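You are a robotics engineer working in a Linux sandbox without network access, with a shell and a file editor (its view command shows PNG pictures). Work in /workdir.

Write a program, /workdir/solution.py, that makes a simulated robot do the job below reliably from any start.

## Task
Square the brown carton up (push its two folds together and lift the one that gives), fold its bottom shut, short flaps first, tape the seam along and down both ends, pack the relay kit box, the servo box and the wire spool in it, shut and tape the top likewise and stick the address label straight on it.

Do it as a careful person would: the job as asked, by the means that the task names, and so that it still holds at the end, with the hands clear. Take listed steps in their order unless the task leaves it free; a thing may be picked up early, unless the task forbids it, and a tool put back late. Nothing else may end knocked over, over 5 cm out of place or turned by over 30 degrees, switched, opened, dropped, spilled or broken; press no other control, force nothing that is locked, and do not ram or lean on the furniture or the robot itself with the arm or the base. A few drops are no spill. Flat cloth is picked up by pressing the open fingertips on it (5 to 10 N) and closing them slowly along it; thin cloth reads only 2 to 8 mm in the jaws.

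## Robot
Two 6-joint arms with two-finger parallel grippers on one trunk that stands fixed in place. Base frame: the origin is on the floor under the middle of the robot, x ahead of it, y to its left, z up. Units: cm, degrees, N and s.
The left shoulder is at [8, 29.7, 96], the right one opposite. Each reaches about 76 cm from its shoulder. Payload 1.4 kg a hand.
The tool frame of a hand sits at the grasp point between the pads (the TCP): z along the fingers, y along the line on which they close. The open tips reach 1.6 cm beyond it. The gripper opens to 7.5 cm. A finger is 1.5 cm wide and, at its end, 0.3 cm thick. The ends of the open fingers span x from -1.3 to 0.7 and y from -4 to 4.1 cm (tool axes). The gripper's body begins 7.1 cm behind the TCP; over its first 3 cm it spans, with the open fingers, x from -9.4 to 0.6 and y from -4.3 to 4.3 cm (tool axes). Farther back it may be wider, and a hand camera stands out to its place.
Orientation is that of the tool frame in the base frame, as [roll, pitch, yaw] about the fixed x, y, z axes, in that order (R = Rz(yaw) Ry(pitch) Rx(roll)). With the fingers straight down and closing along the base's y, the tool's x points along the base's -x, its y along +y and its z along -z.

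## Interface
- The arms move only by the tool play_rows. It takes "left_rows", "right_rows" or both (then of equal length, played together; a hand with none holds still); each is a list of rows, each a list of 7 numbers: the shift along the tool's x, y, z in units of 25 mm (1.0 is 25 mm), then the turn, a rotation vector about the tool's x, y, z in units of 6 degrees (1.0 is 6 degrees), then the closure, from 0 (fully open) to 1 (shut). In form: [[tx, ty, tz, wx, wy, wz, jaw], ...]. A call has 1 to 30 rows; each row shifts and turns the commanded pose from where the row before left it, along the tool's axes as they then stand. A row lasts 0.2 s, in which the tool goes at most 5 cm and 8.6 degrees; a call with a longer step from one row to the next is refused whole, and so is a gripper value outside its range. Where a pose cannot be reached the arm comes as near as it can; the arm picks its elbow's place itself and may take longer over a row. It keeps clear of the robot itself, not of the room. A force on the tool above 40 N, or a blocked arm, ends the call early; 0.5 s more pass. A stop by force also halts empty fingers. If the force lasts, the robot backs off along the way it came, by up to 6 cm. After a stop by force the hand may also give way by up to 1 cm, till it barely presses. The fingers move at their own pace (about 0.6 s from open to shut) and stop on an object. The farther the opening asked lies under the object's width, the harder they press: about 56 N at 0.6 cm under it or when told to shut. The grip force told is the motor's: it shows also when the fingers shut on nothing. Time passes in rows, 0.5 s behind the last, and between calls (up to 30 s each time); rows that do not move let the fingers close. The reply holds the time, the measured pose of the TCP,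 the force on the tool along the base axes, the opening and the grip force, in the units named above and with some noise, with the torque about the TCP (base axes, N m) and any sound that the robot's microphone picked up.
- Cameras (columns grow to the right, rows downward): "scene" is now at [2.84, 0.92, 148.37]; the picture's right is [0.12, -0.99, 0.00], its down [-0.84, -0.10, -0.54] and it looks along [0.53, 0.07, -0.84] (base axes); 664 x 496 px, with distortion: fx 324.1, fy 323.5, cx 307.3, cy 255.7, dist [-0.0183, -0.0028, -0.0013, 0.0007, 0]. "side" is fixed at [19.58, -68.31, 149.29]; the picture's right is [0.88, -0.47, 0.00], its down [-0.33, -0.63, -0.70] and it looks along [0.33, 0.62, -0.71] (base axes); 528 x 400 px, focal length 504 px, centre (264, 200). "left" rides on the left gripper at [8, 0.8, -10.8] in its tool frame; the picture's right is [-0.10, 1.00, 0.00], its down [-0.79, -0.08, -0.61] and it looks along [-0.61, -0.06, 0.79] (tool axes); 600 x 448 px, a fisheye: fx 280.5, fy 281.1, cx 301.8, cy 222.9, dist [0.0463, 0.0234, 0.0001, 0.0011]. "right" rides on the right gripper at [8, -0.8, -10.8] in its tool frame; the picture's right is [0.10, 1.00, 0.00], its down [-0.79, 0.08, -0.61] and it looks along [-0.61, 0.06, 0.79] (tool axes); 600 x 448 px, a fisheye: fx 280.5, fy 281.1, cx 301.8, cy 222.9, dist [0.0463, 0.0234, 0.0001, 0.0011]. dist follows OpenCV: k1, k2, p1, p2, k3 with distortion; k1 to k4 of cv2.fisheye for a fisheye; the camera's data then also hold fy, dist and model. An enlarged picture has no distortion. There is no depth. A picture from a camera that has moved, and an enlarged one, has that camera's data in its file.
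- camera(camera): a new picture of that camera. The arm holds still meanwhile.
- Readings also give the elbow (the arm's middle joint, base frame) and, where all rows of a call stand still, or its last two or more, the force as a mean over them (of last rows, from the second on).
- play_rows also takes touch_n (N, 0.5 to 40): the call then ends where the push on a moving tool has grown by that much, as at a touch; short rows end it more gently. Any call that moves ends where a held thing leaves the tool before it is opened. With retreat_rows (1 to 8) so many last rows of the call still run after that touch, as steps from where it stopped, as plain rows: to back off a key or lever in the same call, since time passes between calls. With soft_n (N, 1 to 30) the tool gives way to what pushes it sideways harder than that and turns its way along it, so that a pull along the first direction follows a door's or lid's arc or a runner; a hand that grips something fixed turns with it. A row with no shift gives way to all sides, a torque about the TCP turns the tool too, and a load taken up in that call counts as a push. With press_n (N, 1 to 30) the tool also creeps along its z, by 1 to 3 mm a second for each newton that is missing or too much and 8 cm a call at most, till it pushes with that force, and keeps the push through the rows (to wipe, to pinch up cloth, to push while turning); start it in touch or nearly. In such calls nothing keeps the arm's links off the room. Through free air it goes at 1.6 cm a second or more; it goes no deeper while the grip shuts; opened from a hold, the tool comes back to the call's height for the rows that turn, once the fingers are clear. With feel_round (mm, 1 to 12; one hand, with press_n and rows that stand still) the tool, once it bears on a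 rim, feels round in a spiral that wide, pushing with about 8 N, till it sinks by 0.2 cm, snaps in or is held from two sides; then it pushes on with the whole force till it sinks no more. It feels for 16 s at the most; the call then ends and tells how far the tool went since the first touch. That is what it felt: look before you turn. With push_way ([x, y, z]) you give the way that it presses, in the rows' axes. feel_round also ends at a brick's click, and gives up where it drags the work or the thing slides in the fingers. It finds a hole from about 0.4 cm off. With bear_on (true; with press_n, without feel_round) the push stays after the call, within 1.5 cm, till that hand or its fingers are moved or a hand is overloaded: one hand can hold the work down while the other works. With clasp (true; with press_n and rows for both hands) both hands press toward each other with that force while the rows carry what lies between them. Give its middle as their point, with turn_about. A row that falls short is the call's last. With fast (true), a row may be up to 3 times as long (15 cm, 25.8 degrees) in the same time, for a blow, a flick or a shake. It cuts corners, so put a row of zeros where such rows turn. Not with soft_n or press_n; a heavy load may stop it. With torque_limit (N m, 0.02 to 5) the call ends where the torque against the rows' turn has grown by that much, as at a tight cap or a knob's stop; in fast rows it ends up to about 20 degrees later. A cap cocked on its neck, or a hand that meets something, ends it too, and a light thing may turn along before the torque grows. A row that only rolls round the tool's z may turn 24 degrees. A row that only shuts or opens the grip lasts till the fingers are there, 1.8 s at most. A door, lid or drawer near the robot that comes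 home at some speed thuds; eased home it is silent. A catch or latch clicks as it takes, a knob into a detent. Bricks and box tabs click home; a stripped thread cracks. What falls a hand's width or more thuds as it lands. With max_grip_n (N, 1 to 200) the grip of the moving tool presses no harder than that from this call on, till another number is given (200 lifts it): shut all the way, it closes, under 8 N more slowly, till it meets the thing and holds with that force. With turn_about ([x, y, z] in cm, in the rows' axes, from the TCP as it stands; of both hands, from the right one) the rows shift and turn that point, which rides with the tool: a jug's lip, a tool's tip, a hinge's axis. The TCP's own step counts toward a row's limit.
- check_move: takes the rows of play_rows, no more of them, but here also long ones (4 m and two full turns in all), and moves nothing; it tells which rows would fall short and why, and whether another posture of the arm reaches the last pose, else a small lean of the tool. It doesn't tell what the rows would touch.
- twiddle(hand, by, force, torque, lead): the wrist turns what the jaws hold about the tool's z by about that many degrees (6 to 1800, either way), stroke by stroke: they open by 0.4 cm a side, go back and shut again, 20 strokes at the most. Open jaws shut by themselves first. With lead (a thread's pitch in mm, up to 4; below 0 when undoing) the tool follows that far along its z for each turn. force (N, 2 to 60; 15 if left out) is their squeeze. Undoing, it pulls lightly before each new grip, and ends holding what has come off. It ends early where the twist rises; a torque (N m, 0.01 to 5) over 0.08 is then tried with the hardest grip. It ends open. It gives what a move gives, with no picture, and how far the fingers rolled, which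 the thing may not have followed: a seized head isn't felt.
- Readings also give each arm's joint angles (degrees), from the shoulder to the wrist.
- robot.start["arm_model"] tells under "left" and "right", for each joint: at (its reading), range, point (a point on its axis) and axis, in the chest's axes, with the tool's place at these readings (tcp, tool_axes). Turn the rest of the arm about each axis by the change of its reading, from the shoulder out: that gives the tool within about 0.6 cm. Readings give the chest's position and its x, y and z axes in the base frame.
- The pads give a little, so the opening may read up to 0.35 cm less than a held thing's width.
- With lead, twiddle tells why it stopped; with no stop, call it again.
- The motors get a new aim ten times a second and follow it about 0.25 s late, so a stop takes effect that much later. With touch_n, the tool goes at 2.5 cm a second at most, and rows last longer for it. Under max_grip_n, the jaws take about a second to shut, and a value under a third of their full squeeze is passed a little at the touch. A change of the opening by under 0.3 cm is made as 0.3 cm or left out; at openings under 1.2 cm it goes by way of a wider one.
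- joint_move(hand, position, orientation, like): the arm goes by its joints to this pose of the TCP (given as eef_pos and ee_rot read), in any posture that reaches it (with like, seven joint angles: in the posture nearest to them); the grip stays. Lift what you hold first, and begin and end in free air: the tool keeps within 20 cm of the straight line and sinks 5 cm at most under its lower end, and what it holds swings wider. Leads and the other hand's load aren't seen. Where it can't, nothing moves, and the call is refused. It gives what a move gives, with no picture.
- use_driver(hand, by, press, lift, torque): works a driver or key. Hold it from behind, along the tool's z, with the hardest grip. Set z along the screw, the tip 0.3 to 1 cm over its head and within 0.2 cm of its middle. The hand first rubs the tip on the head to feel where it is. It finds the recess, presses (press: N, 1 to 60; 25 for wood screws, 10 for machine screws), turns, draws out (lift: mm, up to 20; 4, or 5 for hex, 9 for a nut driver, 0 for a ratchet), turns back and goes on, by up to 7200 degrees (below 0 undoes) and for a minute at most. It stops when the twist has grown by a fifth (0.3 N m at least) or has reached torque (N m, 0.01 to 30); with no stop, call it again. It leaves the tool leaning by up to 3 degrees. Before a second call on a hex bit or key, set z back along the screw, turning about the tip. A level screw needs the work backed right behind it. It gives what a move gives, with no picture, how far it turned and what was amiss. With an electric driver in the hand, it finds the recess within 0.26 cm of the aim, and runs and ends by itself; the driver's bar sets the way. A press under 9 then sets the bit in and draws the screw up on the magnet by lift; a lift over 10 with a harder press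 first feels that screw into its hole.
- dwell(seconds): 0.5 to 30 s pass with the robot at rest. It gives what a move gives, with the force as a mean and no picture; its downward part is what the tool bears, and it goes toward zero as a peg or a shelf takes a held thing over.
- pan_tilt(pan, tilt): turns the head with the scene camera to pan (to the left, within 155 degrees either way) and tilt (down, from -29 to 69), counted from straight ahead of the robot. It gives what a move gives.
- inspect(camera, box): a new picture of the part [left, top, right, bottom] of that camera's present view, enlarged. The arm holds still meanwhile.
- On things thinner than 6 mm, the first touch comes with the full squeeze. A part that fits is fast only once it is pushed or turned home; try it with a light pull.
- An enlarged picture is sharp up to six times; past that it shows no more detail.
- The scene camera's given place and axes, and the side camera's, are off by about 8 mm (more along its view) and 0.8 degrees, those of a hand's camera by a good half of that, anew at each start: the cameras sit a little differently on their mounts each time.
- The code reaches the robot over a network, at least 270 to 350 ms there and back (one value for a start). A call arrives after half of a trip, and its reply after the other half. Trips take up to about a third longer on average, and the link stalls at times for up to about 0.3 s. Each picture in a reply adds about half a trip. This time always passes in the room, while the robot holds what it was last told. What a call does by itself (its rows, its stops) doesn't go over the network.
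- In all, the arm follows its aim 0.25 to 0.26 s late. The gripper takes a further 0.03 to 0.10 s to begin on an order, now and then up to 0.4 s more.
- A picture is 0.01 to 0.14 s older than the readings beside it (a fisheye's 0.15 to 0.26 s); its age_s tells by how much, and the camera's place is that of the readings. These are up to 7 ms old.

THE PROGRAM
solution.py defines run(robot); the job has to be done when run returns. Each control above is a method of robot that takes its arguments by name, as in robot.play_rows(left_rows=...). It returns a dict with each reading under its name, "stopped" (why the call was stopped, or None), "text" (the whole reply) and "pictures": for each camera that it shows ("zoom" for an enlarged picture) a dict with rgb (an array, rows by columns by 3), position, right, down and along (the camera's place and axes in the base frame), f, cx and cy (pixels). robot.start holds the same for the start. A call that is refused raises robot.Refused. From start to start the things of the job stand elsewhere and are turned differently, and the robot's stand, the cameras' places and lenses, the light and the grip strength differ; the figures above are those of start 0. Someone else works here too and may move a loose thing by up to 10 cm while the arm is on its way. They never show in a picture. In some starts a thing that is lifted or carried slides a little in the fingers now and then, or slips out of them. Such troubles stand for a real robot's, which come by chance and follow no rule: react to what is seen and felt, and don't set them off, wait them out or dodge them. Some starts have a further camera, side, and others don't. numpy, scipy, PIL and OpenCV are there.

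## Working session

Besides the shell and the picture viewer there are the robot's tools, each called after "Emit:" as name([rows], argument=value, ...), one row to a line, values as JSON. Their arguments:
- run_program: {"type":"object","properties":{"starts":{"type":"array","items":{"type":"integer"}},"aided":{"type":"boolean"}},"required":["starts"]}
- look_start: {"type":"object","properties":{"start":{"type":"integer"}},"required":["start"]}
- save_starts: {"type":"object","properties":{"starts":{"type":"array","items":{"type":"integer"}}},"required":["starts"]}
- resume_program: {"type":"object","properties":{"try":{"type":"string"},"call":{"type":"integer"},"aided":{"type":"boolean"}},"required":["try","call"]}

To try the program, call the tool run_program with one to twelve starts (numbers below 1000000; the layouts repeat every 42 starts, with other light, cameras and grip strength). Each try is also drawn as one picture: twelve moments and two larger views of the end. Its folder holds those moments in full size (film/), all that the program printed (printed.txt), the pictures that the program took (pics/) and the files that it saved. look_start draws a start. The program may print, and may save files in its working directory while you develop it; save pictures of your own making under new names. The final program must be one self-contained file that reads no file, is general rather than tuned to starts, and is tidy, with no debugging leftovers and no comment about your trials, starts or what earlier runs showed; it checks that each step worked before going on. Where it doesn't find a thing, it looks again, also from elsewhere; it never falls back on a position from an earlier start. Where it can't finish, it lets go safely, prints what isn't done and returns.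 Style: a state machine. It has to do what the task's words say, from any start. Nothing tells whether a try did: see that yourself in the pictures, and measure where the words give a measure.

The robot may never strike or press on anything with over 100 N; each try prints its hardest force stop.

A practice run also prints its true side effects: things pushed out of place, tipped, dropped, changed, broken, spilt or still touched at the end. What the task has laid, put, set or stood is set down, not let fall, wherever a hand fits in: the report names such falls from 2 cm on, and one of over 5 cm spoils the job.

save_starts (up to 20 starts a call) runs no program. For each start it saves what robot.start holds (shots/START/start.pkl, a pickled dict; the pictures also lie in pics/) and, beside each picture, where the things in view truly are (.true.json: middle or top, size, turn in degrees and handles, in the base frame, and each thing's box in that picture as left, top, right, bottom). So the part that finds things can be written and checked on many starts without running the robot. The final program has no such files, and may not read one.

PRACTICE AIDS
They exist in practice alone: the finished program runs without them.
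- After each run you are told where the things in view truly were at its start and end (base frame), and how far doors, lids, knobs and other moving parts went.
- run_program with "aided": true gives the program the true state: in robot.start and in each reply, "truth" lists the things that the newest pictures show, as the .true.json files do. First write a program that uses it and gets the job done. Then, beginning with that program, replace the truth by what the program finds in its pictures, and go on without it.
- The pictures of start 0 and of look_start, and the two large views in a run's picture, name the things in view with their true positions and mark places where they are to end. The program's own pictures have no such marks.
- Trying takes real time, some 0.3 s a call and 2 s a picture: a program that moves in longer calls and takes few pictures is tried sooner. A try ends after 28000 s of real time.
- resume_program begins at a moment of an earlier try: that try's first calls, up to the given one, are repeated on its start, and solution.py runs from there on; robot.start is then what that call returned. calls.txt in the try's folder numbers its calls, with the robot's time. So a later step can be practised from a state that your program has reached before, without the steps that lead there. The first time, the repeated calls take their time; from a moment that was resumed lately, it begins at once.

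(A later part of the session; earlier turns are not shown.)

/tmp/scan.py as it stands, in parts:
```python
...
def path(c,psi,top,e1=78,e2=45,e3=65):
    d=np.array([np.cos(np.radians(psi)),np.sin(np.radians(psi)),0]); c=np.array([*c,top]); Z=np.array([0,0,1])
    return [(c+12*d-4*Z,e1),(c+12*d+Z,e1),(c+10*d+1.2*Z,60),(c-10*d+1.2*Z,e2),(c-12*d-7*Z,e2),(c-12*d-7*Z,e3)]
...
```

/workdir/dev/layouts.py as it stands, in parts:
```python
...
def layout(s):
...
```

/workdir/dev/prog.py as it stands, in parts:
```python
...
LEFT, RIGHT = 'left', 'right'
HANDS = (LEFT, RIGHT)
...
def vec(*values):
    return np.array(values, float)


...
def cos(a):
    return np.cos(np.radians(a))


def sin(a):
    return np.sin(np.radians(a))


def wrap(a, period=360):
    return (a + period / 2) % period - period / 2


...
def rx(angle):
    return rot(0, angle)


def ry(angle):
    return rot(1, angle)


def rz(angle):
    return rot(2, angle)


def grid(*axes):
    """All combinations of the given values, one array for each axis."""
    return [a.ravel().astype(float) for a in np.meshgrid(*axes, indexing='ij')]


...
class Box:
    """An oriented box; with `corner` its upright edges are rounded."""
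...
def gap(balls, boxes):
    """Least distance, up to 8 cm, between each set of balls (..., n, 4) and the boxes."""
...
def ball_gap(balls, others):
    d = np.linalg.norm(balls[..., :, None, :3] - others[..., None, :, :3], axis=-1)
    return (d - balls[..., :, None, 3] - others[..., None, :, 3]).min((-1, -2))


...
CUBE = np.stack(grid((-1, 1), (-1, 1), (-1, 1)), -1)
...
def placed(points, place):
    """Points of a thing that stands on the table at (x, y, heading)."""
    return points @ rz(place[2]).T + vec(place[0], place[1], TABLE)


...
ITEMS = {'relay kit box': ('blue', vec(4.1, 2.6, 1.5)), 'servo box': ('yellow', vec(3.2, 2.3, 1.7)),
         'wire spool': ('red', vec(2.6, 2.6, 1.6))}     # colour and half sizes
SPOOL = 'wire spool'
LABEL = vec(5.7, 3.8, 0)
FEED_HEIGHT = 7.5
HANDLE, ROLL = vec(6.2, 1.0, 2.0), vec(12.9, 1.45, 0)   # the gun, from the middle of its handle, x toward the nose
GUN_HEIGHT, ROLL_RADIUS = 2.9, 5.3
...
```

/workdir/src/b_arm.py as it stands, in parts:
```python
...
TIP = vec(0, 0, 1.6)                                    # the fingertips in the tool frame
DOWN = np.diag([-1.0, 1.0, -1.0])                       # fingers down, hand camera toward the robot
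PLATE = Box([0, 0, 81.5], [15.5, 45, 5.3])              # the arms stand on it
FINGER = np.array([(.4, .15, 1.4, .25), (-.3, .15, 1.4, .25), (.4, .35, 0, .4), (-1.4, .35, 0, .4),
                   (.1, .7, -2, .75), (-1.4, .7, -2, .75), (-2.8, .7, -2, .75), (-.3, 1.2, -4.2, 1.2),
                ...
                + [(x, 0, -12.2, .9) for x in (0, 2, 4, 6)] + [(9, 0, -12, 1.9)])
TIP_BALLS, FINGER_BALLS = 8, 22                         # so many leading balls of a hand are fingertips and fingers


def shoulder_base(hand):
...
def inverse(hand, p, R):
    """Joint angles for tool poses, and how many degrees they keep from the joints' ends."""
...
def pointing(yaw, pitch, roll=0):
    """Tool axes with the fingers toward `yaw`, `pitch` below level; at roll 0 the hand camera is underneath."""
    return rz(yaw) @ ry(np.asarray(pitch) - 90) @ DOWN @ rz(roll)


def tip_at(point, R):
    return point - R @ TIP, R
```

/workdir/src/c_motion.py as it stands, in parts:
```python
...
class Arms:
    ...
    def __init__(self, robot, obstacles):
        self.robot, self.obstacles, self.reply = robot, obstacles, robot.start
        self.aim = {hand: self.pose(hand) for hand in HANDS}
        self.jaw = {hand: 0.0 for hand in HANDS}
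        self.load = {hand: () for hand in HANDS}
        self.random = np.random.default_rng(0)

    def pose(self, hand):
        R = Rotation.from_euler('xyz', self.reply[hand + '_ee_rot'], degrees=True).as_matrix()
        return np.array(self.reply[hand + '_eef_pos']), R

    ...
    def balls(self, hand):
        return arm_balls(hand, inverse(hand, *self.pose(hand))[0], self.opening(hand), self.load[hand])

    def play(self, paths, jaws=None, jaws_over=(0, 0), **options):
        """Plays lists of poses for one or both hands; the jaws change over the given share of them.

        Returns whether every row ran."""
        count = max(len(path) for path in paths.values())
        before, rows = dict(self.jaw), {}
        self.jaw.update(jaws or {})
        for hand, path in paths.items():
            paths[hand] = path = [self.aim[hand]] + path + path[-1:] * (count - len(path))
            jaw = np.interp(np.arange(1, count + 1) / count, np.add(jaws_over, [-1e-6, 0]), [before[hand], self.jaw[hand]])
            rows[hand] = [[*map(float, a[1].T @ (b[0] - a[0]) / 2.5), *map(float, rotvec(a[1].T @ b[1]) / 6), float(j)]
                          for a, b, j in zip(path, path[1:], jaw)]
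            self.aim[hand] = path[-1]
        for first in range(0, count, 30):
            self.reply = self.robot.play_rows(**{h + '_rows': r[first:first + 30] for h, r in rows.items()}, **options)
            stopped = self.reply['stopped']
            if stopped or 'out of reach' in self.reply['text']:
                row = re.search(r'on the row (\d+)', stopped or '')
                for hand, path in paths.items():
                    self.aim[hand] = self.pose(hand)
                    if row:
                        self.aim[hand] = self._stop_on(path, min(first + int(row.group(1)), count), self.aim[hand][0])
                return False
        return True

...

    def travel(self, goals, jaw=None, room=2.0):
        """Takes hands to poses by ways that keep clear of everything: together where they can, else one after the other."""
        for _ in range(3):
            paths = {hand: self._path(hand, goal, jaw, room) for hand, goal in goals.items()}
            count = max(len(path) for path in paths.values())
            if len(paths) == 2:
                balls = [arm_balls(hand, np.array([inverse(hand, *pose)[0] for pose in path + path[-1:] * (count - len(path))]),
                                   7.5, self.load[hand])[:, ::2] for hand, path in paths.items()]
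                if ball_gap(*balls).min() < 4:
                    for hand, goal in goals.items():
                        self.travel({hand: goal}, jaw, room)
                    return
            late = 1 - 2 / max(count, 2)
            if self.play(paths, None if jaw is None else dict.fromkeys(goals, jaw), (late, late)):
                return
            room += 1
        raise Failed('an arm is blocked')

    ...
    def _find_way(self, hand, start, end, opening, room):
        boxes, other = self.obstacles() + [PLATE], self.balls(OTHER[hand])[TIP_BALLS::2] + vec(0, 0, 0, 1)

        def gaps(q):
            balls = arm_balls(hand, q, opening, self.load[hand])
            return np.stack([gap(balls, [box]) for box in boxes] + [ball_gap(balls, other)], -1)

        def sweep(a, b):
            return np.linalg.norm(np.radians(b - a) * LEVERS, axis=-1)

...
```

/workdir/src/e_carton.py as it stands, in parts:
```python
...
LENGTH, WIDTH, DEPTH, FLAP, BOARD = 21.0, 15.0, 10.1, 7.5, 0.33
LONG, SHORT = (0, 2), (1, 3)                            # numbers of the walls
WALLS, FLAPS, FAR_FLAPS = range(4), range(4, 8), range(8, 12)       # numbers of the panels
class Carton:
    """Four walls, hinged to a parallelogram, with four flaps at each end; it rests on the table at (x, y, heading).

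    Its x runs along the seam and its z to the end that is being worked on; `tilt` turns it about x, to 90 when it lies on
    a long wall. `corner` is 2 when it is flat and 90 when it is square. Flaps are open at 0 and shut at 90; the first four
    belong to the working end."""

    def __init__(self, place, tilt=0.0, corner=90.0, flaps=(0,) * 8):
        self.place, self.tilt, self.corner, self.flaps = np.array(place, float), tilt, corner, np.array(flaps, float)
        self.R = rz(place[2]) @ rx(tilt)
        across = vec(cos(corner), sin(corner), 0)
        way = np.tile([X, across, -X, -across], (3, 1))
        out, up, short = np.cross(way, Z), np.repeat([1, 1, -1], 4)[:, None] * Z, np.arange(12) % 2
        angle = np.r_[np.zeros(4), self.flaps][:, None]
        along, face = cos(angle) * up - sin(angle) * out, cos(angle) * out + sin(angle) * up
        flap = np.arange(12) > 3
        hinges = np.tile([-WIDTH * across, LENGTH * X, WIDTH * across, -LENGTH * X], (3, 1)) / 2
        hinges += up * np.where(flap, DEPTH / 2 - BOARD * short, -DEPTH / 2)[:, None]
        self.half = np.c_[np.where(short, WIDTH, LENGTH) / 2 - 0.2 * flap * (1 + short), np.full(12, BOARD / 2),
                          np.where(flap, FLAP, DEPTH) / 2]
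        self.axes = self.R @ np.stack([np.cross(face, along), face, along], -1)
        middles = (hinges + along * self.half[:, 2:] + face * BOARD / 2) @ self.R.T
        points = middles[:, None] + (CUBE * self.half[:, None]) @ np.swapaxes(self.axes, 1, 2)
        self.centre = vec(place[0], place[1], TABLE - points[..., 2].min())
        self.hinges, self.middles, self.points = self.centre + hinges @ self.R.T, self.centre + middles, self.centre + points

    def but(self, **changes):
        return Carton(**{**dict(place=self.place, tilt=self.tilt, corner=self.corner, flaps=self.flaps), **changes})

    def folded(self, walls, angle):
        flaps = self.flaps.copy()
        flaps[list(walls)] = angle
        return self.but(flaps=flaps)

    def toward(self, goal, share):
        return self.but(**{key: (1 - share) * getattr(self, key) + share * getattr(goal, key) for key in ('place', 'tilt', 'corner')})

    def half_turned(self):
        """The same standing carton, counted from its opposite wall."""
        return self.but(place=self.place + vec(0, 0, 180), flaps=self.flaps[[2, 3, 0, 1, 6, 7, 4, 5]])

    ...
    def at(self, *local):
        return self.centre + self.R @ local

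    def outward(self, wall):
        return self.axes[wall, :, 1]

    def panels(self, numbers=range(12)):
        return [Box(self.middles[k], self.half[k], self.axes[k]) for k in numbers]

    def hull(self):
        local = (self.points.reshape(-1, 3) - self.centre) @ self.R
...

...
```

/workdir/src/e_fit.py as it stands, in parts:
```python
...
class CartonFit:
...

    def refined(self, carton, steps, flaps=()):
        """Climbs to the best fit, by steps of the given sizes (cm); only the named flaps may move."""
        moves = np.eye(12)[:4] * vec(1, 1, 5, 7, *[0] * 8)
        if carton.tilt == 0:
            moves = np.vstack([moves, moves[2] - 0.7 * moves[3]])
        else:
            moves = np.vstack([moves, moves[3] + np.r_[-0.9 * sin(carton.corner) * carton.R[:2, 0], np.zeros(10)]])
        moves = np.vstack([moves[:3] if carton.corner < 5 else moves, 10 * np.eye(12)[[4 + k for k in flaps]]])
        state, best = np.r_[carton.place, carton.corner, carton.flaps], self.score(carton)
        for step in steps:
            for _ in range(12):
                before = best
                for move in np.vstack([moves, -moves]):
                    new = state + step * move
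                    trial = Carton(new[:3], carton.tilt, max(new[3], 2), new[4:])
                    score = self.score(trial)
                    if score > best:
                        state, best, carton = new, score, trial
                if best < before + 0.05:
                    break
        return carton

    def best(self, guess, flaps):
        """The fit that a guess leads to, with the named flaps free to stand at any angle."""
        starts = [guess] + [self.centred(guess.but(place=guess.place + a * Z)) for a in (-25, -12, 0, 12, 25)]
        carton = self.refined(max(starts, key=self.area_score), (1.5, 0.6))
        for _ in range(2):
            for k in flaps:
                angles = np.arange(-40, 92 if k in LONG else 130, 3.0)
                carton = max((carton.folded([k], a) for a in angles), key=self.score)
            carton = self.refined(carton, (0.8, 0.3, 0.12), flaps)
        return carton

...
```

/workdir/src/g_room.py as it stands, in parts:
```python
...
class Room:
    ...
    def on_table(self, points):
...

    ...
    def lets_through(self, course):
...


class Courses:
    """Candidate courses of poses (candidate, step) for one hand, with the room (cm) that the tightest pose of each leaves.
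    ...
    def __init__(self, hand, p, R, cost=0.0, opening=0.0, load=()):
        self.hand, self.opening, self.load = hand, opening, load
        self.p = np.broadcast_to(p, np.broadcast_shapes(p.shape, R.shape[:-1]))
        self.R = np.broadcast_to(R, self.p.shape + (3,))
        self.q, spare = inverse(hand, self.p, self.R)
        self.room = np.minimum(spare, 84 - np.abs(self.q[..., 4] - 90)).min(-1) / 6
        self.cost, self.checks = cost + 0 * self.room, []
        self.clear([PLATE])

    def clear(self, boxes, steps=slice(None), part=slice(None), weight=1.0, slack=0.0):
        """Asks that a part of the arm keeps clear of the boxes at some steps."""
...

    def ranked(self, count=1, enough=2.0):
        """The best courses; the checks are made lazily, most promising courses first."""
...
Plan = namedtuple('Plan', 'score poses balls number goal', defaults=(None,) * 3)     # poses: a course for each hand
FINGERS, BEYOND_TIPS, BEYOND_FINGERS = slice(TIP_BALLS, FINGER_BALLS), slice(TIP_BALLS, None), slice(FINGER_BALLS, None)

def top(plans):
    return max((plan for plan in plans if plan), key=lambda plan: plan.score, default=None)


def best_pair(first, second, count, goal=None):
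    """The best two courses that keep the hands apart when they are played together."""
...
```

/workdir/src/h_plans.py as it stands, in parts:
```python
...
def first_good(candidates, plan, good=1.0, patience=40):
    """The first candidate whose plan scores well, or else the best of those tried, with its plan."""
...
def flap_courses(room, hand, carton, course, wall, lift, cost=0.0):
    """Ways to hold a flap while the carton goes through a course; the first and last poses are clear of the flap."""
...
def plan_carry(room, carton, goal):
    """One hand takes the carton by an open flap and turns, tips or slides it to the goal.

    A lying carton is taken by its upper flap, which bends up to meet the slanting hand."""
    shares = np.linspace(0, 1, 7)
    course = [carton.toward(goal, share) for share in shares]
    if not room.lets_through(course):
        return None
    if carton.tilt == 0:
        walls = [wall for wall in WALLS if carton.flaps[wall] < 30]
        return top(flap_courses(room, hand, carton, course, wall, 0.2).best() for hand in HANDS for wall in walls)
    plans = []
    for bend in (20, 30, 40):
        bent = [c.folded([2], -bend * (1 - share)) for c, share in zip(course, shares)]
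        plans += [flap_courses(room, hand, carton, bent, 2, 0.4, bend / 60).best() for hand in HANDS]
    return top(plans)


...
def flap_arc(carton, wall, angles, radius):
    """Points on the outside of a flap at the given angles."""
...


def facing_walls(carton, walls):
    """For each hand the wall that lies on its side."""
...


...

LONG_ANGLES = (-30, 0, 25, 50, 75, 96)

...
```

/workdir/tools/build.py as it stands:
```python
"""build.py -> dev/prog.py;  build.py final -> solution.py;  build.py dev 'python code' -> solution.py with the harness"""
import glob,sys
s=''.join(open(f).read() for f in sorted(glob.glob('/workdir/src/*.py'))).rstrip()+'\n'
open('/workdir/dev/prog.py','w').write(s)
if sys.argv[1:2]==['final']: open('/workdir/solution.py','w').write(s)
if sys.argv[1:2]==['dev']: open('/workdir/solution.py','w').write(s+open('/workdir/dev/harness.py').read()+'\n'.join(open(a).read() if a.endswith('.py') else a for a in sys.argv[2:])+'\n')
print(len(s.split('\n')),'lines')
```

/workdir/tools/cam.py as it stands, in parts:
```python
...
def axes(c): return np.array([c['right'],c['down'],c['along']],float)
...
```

```bash
cd /workdir; python3 - <<'E'
import re
def sub(f,a,b,n=1):
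    s=open(f).read(); assert a in s,(f,a); open(f,'w').write(s.replace(a,b) if n==0 else s.replace(a,b,n))
f='src/b_arm.py'
sub(f,"FINGER = np.array(","BODY = [Box([0, 0, 81.3], [17, 42, 5])] + [Box([4.5, y, 95], [8.8, 8.8, 9], corner=8.8) for y in (-30, 30)]\nFINGER = np.array(")
sub(f,"so many leading balls of a hand are fingertips and fingers\n","so many leading balls of a hand are fingertips and fingers\nUP_TO_WRIST = slice(-10)\n")
f='src/c_motion.py'
sub(f,"        self.random = ","        self.astray = set()                             # hands whose commanded pose is only roughly known\n        self.random = ")
sub(f,"                for hand, path in paths.items():\n                    self.aim[hand] = self.pose(hand)\n","                self.astray.update(paths)\n                for hand, path in paths.items():\n                    self.aim[hand] = self.pose(hand)\n")
sub(f,"    def travel(self","""    def resettle(self, hand):
        \"\"\"Makes the commanded pose of a hand in free air known again.\"\"\"
        if hand in self.astray:
            p, R = self.aim[hand]
            self.reply = self.robot.joint_move(hand=hand, position=p.tolist(), like=np.insert(inverse(hand, p, R)[0], 2, 0).tolist(),
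                                               orientation=Rotation.from_matrix(R).as_euler('xyz', degrees=True).tolist())
            self.astray.discard(hand)

    def travel(self""")
sub(f,"boxes, other = self.obstacles() + [PLATE], ","boxes, other = self.obstacles(), ")
sub(f,"return np.stack([gap(balls, [box]) for box in boxes] + [ball_gap(balls, other)], -1)","return np.stack([gap(balls, [box]) for box in boxes] + [gap(balls[..., UP_TO_WRIST, :], BODY), ball_gap(balls, other)], -1)")
sub('src/g_room.py',"self.clear([PLATE])","self.clear(BODY, part=UP_TO_WRIST, slack=0.3)")
f='src/e_carton.py'
sub(f,"belong to the working end.\"\"\"","belong to the working end. `contents` holds the places of the packed things in the carton's own axes.\"\"\"")
sub(f,"flaps=(0,) * 8):\n","flaps=(0,) * 8, contents=()):\n")
sub(f,"        self.R = rz(place[2]) @ rx(tilt)\n","        self.R, self.contents = rz(place[2]) @ rx(tilt), dict(contents)\n")
sub(f,"return Carton(**{**dict(place=self.place, tilt=self.tilt, corner=self.corner, flaps=self.flaps), **changes})","return Carton(**{**{key: getattr(self, key) for key in ('place', 'tilt', 'corner', 'flaps', 'contents')}, **changes})")
sub(f,"flaps=self.flaps[[2, 3, 0, 1, 6, 7, 4, 5]])","flaps=self.flaps[[2, 3, 0, 1, 6, 7, 4, 5]],\n                        contents={name: place * vec(-1, -1, 1) for name, place in self.contents.items()})")
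sub(f,"    def outward(","""    def on_top(self, x, y, z=0.0):
        \"\"\"A point counted from the middle of the shut working end.\"\"\"
        return self.at(x, y, z + DEPTH / 2 + BOARD)

    def outward(""")
f='src/e_fit.py'
sub(f,"trial = Carton(new[:3], carton.tilt, max(new[3], 2), new[4:])","trial = carton.but(place=new[:3], corner=max(new[3], 2), flaps=new[4:])")
sub(f,"    def refined(self, carton, steps, flaps=()):\n        \"\"\"Climbs to the best fit, by steps of the given sizes (cm); only the named flaps may move.\"\"\"","    def refined(self, carton, steps, flaps=(), rigid=False):\n        \"\"\"Climbs to the best fit, by steps of the given sizes (cm); only the named flaps may move.\"\"\"")
sub(f,"moves[:3] if carton.corner < 5 else moves","moves[:3] if rigid or carton.corner < 5 else moves")
sub(f,"def best(self, guess, flaps):","def best(self, guess, flaps=(), rigid=False):")
sub(f,"(1.5, 0.6))","(1.5, 0.6), (), rigid)")
sub(f,"(0.8, 0.3, 0.12), flaps)","(0.8, 0.3, 0.12), flaps, rigid)")
f='src/h_plans.py'
s=open(f).read(); a=s.index("LONG_ANGLES = "); s=s[:a]+'''LONG_ANGLES = (-30, 0, 25, 50, 75, 92)


def plan_long(room, carton):
    """Each closed hand folds a long flap down; the last pose stands against the wall below that flap."""
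    courses = []
    for hand, wall in facing_walls(carton, LONG).items():
        yaw, pitch, roll = grid(range(-180, 180, 15), range(30, 91, 10), range(-105, 106, 15))
        R = pointing(yaw, pitch, roll)[:, None]
        tips = np.vstack([flap_arc(carton, wall, LONG_ANGLES, 5), flap_arc(carton, wall, [0], -0.3)])
        one = Courses(hand, tips - R @ TIP, R, np.abs(roll) / 500)
        for step, angle in ((1, 0), (3, 50), (5, 92), (6, 0)):
            flap = carton.folded(LONG, angle).panels([4 + wall])
            one.clear(flap, [step], FINGERS, 3, 0.35).clear(flap, [step], BEYOND_FINGERS)
        beyond = Box(carton.centre - 11.5 * carton.outward(wall), [30, 10, 40], carton.R)
        courses.append(one.clear([beyond] + room.boxes() + carton.panels(WALLS), part=BEYOND_FINGERS))
    return best_pair(*courses, count=6)


def plan_clasp(room, carton, goal):
    """The fingertips clasp the short walls and carry the carton; the first and last poses stand off the walls."""
    course = [carton.toward(goal, share) for share in np.linspace(0, 1, 7)]
    if not room.lets_through(course):
        return None
    course = course[:1] * 2 + course + course[-1:] * 2
    frames, lift = np.array([c.R for c in course]), np.r_[0, 0, [1.5] * 7, 0, 0][:, None] * Z
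    courses = []
    for hand, wall in facing_walls(carton, SHORT).items():
        side = 2 - wall
        swing, slant, roll = grid(range(-180, 180, 15), (25, 35, 45, 55), range(-180, 180, 30))
        R = frames @ (rx(swing) @ pointing(90 + 90 * side, slant, roll))[:, None]
        off = side * (LENGTH / 2 + BOARD + np.r_[3, np.zeros(9), 3])
        p = np.array([c.at(x, 0, -1) for c, x in zip(course, off)]) + lift - R @ TIP
        one = Courses(hand, p, R, slant / 200).clear(room.boxes())
        for step in (1, 5, 9):
            one.clear([course[step].hull()], [step], BEYOND_FINGERS, slack=0.5)
        courses.append(one)
    return best_pair(*courses, count=6, goal=goal)


def plan_move(room, carton, goal):
    """Moves the standing carton by an open flap, or clasped when it has none."""
    return (plan_carry if carton.flaps[:4].min() < 30 else plan_clasp)(room, carton, goal)


def weakest(main, *others):
    """The main plan, scored by the worst of it and of the others, which are only made when needed."""
    for other in others:
        other = main and other()
        main = other and main._replace(score=min(main.score, other.score))
    return main


'''
open(f,'w').write(s)
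sub(f,"    return top(flap_courses(room, hand, carton, course, wall, 0.2).best() for hand in HANDS for wall in walls)\n    plans = []","    return top((flap_courses(room, hand, carton, course, wall, 0.2).best() for hand in HANDS for wall in walls), goal)\n    plans = []")
sub(f,"for hand in HANDS]\n    return top(plans)","for hand in HANDS]\n    return top(plans, goal)")
sub('src/g_room.py','''def top(plans):
    return max((plan for plan in plans if plan), key=lambda plan: plan.score, default=None)''','''def top(plans, goal=None):
    best = max((plan for plan in plans if plan), key=lambda plan: plan.score, default=None)
    return best._replace(goal=goal) if best and goal else best''')
E
cat > src/h_tools.py <<'E'
# ---------------------------------------------------------------- planning the work with the gun, the goods and the label

Grip = namedtuple('Grip', 'at R')                       # the tool's pose in the axes of the thing that it holds
WORK_GRIP = Grip(vec(2.9, 0, -0.2), pointing(180, 110))
ROLLER, GUN_MIDDLE, GUN_WEIGHT = vec(23.2, -4.57, 0), vec(12.1, 0.7, 0), 4.2
GUN_BALLS = np.array([(x, 0, 0, 2) for x in (-4.5, -1.5)] + [(12.9 + 3 * cos(a), 1.45 + 3 * sin(a), 0, 2.9) for a in range(0, 360, 60)]
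                     + [(19.4, -2.4, 0, 2.6), (23.2, -4.6, 1.5, 1.3), (23.2, -4.6, -1.5, 1.3)])
FAR_WALL, FIRST_STRETCH, NEAR_WALL, CUTTING = 92, 78, 27, 56        # how steeply the gun points down
TAPE_DOWN = 5.5                                         # how far the roller runs down each end
GUN_COURSE = [(15.5, 5, FAR_WALL), (15.5, -TAPE_DOWN, FAR_WALL), (12, -TAPE_DOWN, FAR_WALL), (12, 1.2, FAR_WALL),
              (3, 1.2, FIRST_STRETCH), (-2, 1.2, 52), (-7, 1.2, NEAR_WALL), (-12.5, 1.2, NEAR_WALL),
              (-12, -TAPE_DOWN - 0.5, NEAR_WALL), (-12, -TAPE_DOWN - 0.5, CUTTING), (-16, -1, CUTTING), (-16, 6, CUTTING)]
SLOTS = {'relay kit box': [(2.4, 3.8)], 'servo box': [(3.4, 3.8)], SPOOL: [(4.2, 3.2), (4.4, 0)]}
FLOOR = 2 * BOARD
LABEL_BITE, LABEL_SIDE = 1.7, 2.8
LAYING = [(-1.8, 10, 22), (-1.8, 6, 22), (-3, 4, 24), (-3.7, 2, 26), (-3.95, 0.3, 28), (-3.95, 0.9, 28), (-8, 1.5, 28), (-12, 6, 28)]


def in_tool(grip, points):
    """Points or balls of a held thing in the tool's axes."""
    return np.concatenate([(points[..., :3] - grip.at) @ grip.R, points[..., 3:]], -1)


def gun_grasp(place, grip, lift=0.0):
    return placed(grip.at + (GUN_HEIGHT + lift) * Z, place), rz(place[2]) @ grip.R


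def backed(pose, distance):
    return pose[0] - distance * pose[1][..., 2], pose[1]


def one_course(hand, poses, cost=0.0, opening=0.0, load=()):
    return Courses(hand, np.array([[p for p, _ in poses]]), np.array([[R for _, R in poses]]), cost, opening, load)


def plan_gun_grasp(room, carton, place, grip):
    grasp = gun_grasp(place, grip)
    poses = [backed(grasp, 7), grasp, gun_grasp(place, grip, 7)]
    return one_course(RIGHT, poses, opening=6).clear(room.boxes('gun') + [carton.hull()], part=BEYOND_FINGERS).best()


def plan_gun_move(room, carton, place, goal):
    """The right hand takes the lying gun, with its camera toward the tail, and lays it down elsewhere."""
    goal = vec(*goal[:2], place[2] + wrap(goal[2] - place[2]))
    boxes, plans = room.boxes('gun') + [carton.hull()], []
    for pitch in (90, 80, 70, 60, 50):
        grip = Grip(vec(2.6, 0, -0.3), pointing(0, pitch))
        carried = [gun_grasp(place + share * (goal - place), grip, 3) for share in np.linspace(0, 1, 5)]
        ends = gun_grasp(place, grip), gun_grasp(goal, grip)
        course = one_course(RIGHT, [backed(ends[0], 7), ends[0], *carried, ends[1], backed(ends[1], 7)],
                            (90 - pitch) / 80, 6, in_tool(grip, GUN_BALLS))
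        plan = course.clear(boxes[1:], slice(1, -1)).best()
        plans.append(plan and plan._replace(goal=grip))
    return top(plans)


def plan_gun_parking(room, carton):
    """Where the gun is to lie so that the hand can take it the way it is used, and how it gets there."""
    place = room.places['gun']
    roll = placed(ROLL, place)[:2]
    x, y, angle = grid((0, -5, -10, -15), (0, 5, -5, -10), np.r_[20:111:10, -20:-111:-10])
    goals = [np.r_[roll + (x[k], y[k]) - (rz(place[2] + angle[k]) @ ROLL)[:2], place[2] + angle[k]]
             for k in np.argsort(np.hypot(x, y) * 8 + np.abs(angle) + 40 * (angle < 0))]

    def plan(goal):
        grasp = room.on_table(placed(ROLL, goal)) > 5 and plan_gun_grasp(room, carton, goal, WORK_GRIP)
        return weakest(grasp, lambda: plan_gun_move(room, carton, place, goal))

    return first_good(goals, plan, 1.5, 200)[0]


def gun_pose(carton, x, y, z, steepness, roller=ROLLER):
    """The tool's pose with the gun's roller at a point counted from the middle of the carton's top."""
    R = carton.R @ ry(steepness) @ rx(90) @ WORK_GRIP.R
    return carton.on_top(x, y, z) - R @ in_tool(WORK_GRIP, roller), R


def plan_tape(room, carton):
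    """The gun's course over the seam; the left hand first straddles the seam, then holds the carton at its side."""
    shut, boxes = carton.folded(WALLS, 90), room.boxes('gun')
    gun = one_course(RIGHT, [gun_pose(shut, x, 0, z, e) for x, z, e in GUN_COURSE], 0, 2.2, in_tool(WORK_GRIP, GUN_BALLS))
    gun = gun.clear(boxes).best()
    if not gun:
        return None
    x, yaw, pitch = grid((-6.3, -7), range(15, 46, 5), range(25, 61, 5))
    R = (shut.R @ pointing(-yaw, pitch))[:, None]
    tips = shut.on_top(0, 0) + x[:, None, None] * shut.R[:, 0] + vec(7, 3, 0.3)[:, None] * Z
    straddle = Courses(LEFT, tips - R @ TIP, R, yaw / 150 + np.abs(pitch - 35) / 100, 7.5)
    straddle.clear(carton.folded(LONG, 50).panels([4, 6]), [0], BEYOND_FINGERS, slack=0.5)
    x, yaw, pitch, roll = grid((-6, -3, 0), range(40, 91, 10), range(20, 51, 5), range(-60, 1, 20))
    R = (shut.R @ pointing(-yaw, pitch, roll))[:, None]
    tips = shut.on_top(0, 6) + x[:, None, None] * shut.R[:, 0] + vec(3, 0.3)[:, None] * Z
    aside = Courses(LEFT, tips - R @ TIP, R, np.abs(pitch - 35) / 100)
    holds = []
    for courses, others in ((straddle, gun.balls[:5]), (aside, gun.balls[4:])):
        plans = courses.clear(boxes + [shut.hull()], part=BEYOND_FINGERS).ranked(40)
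        apart = [ball_gap(plan.balls[-1], others).min() for plan in plans]
        holds.append(top(plan._replace(score=min(plan.score, room)) for plan, room in zip(plans, apart) if room > 0))
    if all(holds):
        return Plan(min(gun.score, *[hold.score for hold in holds]), {LEFT: holds[0].poses[LEFT] + holds[1].poses[LEFT], **gun.poses})


def item_balls(name):
    half = ITEMS[name][1]
    if name == SPOOL:
        return np.array([(1.1 * cos(a), 1.1 * sin(a), 0, 1.6) for a in range(0, 360, 60)])
    return np.c_[CUBE[::2] * (half - half[2]) * vec(1, 1, 0), [half[2]] * 4]


def packed_boxes(carton):
    return [Box(carton.at(*place[:2], FLOOR - DEPTH / 2 + ITEMS[name][1][2]), ITEMS[name][1], carton.R @ rz(place[2]))
            for name, place in carton.contents.items()]


def plan_item(room, carton, name):
    """A hand takes a thing from the table and stands it on the carton's floor; the goal is the grip and the slot."""
    half, place, plans = ITEMS[name][1], room.places[name], []
    slots = sorted({(sx * x, sy * y) for x, y in SLOTS[name] for sx in (1, -1) for sy in (1, -1)})
    for hand in (LEFT if place[1] > 0 else RIGHT,):
        for lean in range(-30, 31, 10):
            grip = Grip(vec(0, 0, half[2] - 0.5), ry(lean) @ DOWN)
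            yaws = np.arange(0, 360, 30.0) if name == SPOOL else place[2] + vec(0, 180)
            R = (rz(yaws) @ grip.R)[:, None]
            p = placed((half[2] + vec(0, 0, 5)[:, None]) * Z + grip.at, place) - vec(6, 0, 0)[:, None] * R[..., 2]
            pick = Courses(hand, p, R, opening=7.5).clear(room.boxes(name)[1:] + carton.panels()).best()
            if not pick:
                continue
            slot, yaw, tilt = grid(range(len(slots)), (0, 180, -12, 12, 168, 192) if name != SPOOL else range(0, 360, 20), range(-20, 21, 5))
            x, y = np.array(slots)[slot.astype(int)].T
            height = vec(DEPTH + FLAP + 1.5, 12, 6, FLOOR) + half[2] + 0.8 * half[1] * np.abs(sin(tilt))[:, None]
            local = np.stack([x[:, None] * vec(0.7, 0.9, 1, 1), y[:, None] * vec(0.3, 0.5, 0.9, 1), height - DEPTH / 2], -1)
            turned = (carton.R @ rx(tilt) @ rz(yaw))[:, None]
            cost = np.abs(tilt) / 60 + np.abs(sin(yaw)) * (name != SPOOL)
            put = Courses(hand, carton.centre + local @ carton.R.T + turned @ grip.at, turned @ grip.R, cost,
                          2 * half[1] + 0.9, in_tool(grip, item_balls(name)))
            put.clear(carton.panels(range(8)), weight=1.5).clear(packed_boxes(carton), weight=2, slack=0.3)
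            put = put.clear(room.boxes(name)[1:]).best(1.6)
            if put:
                goal = grip, vec(x[put.number], y[put.number], yaw[put.number])
                plans.append(Plan(min(pick.score, put.score), {hand: pick.poses[hand] + put.poses[hand]}, goal=goal))
    return top(plans)


def plan_label(room, carton):
    """The left hand peels the label off and lays it along the carton's top, where the right fingertip pins it."""
    place, boxes = room.places['label'], room.boxes() + [carton.hull()]
    plans = []
    for roll in (90, -90):
        pitch, = grid((22, 27, 32, 17))
        R = pointing(place[2], pitch, roll)[:, None]
        way = np.array([(-5.5, 0, 1.5), (-2.5, 0, 0), (0, 0, 0), (-1, 0, 1), (-4, 0, 4), (-7, 0, 9)]) + vec(LABEL_BITE - LABEL[0], 0, FEED_HEIGHT - 0.2)
        peel = Courses(LEFT, placed(way, place) - R @ TIP, R, np.abs(pitch - 22) / 30, 5).clear(boxes, part=BEYOND_FINGERS).best()
        for side in (1, -1) if peel else ():
            y = side * LABEL_SIDE
            lay = [tip_at(carton.on_top(x, y, z), carton.R @ pointing(0, pitch, roll)) for x, z, pitch in LAYING]
            lay = one_course(LEFT, lay, 0.3 * (side < 0), 1.2).clear(boxes, part=BEYOND_FINGERS)
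            yaw, pitch = grid(range(-30, 121, 15), range(35, 81, 15))
            R = pointing(yaw, pitch)[:, None]
            tips = np.array([carton.on_top(4, y, z) for z in (5, 5, 5, 5, 4, 0.3, 0.3, 5)])
            both = best_pair(lay, Courses(RIGHT, tips - R @ TIP, R, (80 - pitch) / 200).clear(boxes, part=BEYOND_FINGERS), 12)
            if both:
                plans.append(Plan(min(peel.score, both.score), both.poses, goal=peel))
    return top(plans)


E
python3 tools/build.py; cat > dev/t_plan3.py <<'E'
import sys,time; sys.path[:0]=['/workdir/dev']
from layouts import *
def T(tag,f):
    t=time.time(); p=f(); print(tag,p and round(p.score,1) if not isinstance(p,np.ndarray) else p,'%.1fs'%(time.time()-t),end=' | '); return p
r,flat=layout(11)
inv=Carton(vec(46,-14,-43)); up=inv.but(flaps=[0,0,0,0,90,90,90,90])
T('park',lambda:plan_gun_parking(r,inv)); print(r.places['gun'])
for c,tag in ((inv,'inv'),(up,'up')):
    for hd in (-20,-30,-43,-55,-70):
        print(tag,hd)
        for x in (37,41,45,49,53):
            print('  x',x,[ (lambda p:p and round(p.score,1))(plan_tape(r,c.but(place=vec(x,y,hd)))) for y in (-26,-20,-14,-8,-2)])
E
python3 dev/t_plan3.py
```

```text
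1661 lines
park [ 37.65 -51.97  32.  ] 0.4s | [ 40.5 -48.   12. ]
inv -20
  x 37 [None, None, None, None, None]
  x 41 [None, None, None, None, None]
  x 45 [None, None, None, None, None]
  x 49 [None, None, None, None, None]
  x 53 [None, None, None, None, None]
inv -30
  x 37 [None, None, 0.3, 1.9, 1.9]
  x 41 [None, None, None, None, None]
  x 45 [None, None, None, None, None]
  x 49 [None, None, None, None, None]
  x 53 [None, None, None, None, None]
inv -43
  x 37 [None, 1.9, 1.9, 1.9, None]
  x 41 [None, 0.2, 1.9, 1.9, 0.4]
  x 45 [None, None, None, 1.0, 1.0]
  x 49 [None, None, None, None, None]
  x 53 [None, None, None, None, None]
inv -55
  x 37 [1.6, 1.7, 1.8, 0.2, None]
  x 41 [1.9, 1.9, 1.9, None, None]
  x 45 [None, 1.9, 1.9, None, None]
  x 49 [None, None, 1.6, None, None]
  x 53 [None, None, None, None, None]
inv -70
  x 37 [1.3, 0.6, None, None, None]
  x 41 [None, None, None, None, None]
  x 45 [None, None, None, None, None]
  x 49 [None, None, None, None, None]
  x 53 [None, None, None, None, None]
up -20
  x 37 [None, None, None, None, None]
  x 41 [None, None, None, None, None]
  x 45 [None, None, None, None, None]
  x 49 [None, None, None, None, None]
  x 53 [None, None, None, None, None]
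up -30
  x 37 [None, None, None, None, None]
  x 41 [None, None, 1.1, 1.9, 1.9]
  x 45 [None, None, None, 0.2, 0.7]
  x 49 [None, None, None, None, None]
  x 53 [None, None, None, None, None]
up -43
  x 37 [None, 1.9, 1.9, 1.9, None]
  x 41 [None, 1.9, 1.9, 1.9, None]
  x 45 [None, 1.9, 1.9, 1.9, 1.9]
  x 49 [None, None, 0.1, 0.1, 0.1]
  x 53 [None, None, None, None, None]
up -55
  x 37 [1.6, 1.7, 1.8, 0.6, None]
  x 41 [1.9, 1.9, 1.9, 0.9, None]
  x 45 [1.9, 1.9, 1.9, 0.7, None]
  x 49 [1.8, 1.9, 1.9, None, None]
  x 53 [None, None, None, None, None]
up -70
  x 37 [1.3, 1.2, None, None, None]
  x 41 [1.6, 0.2, None, None, None]
  x 45 [None, None, None, None, None]
  x 49 [None, None, None, None, None]
  x 53 [None, None, None, None, None]
```

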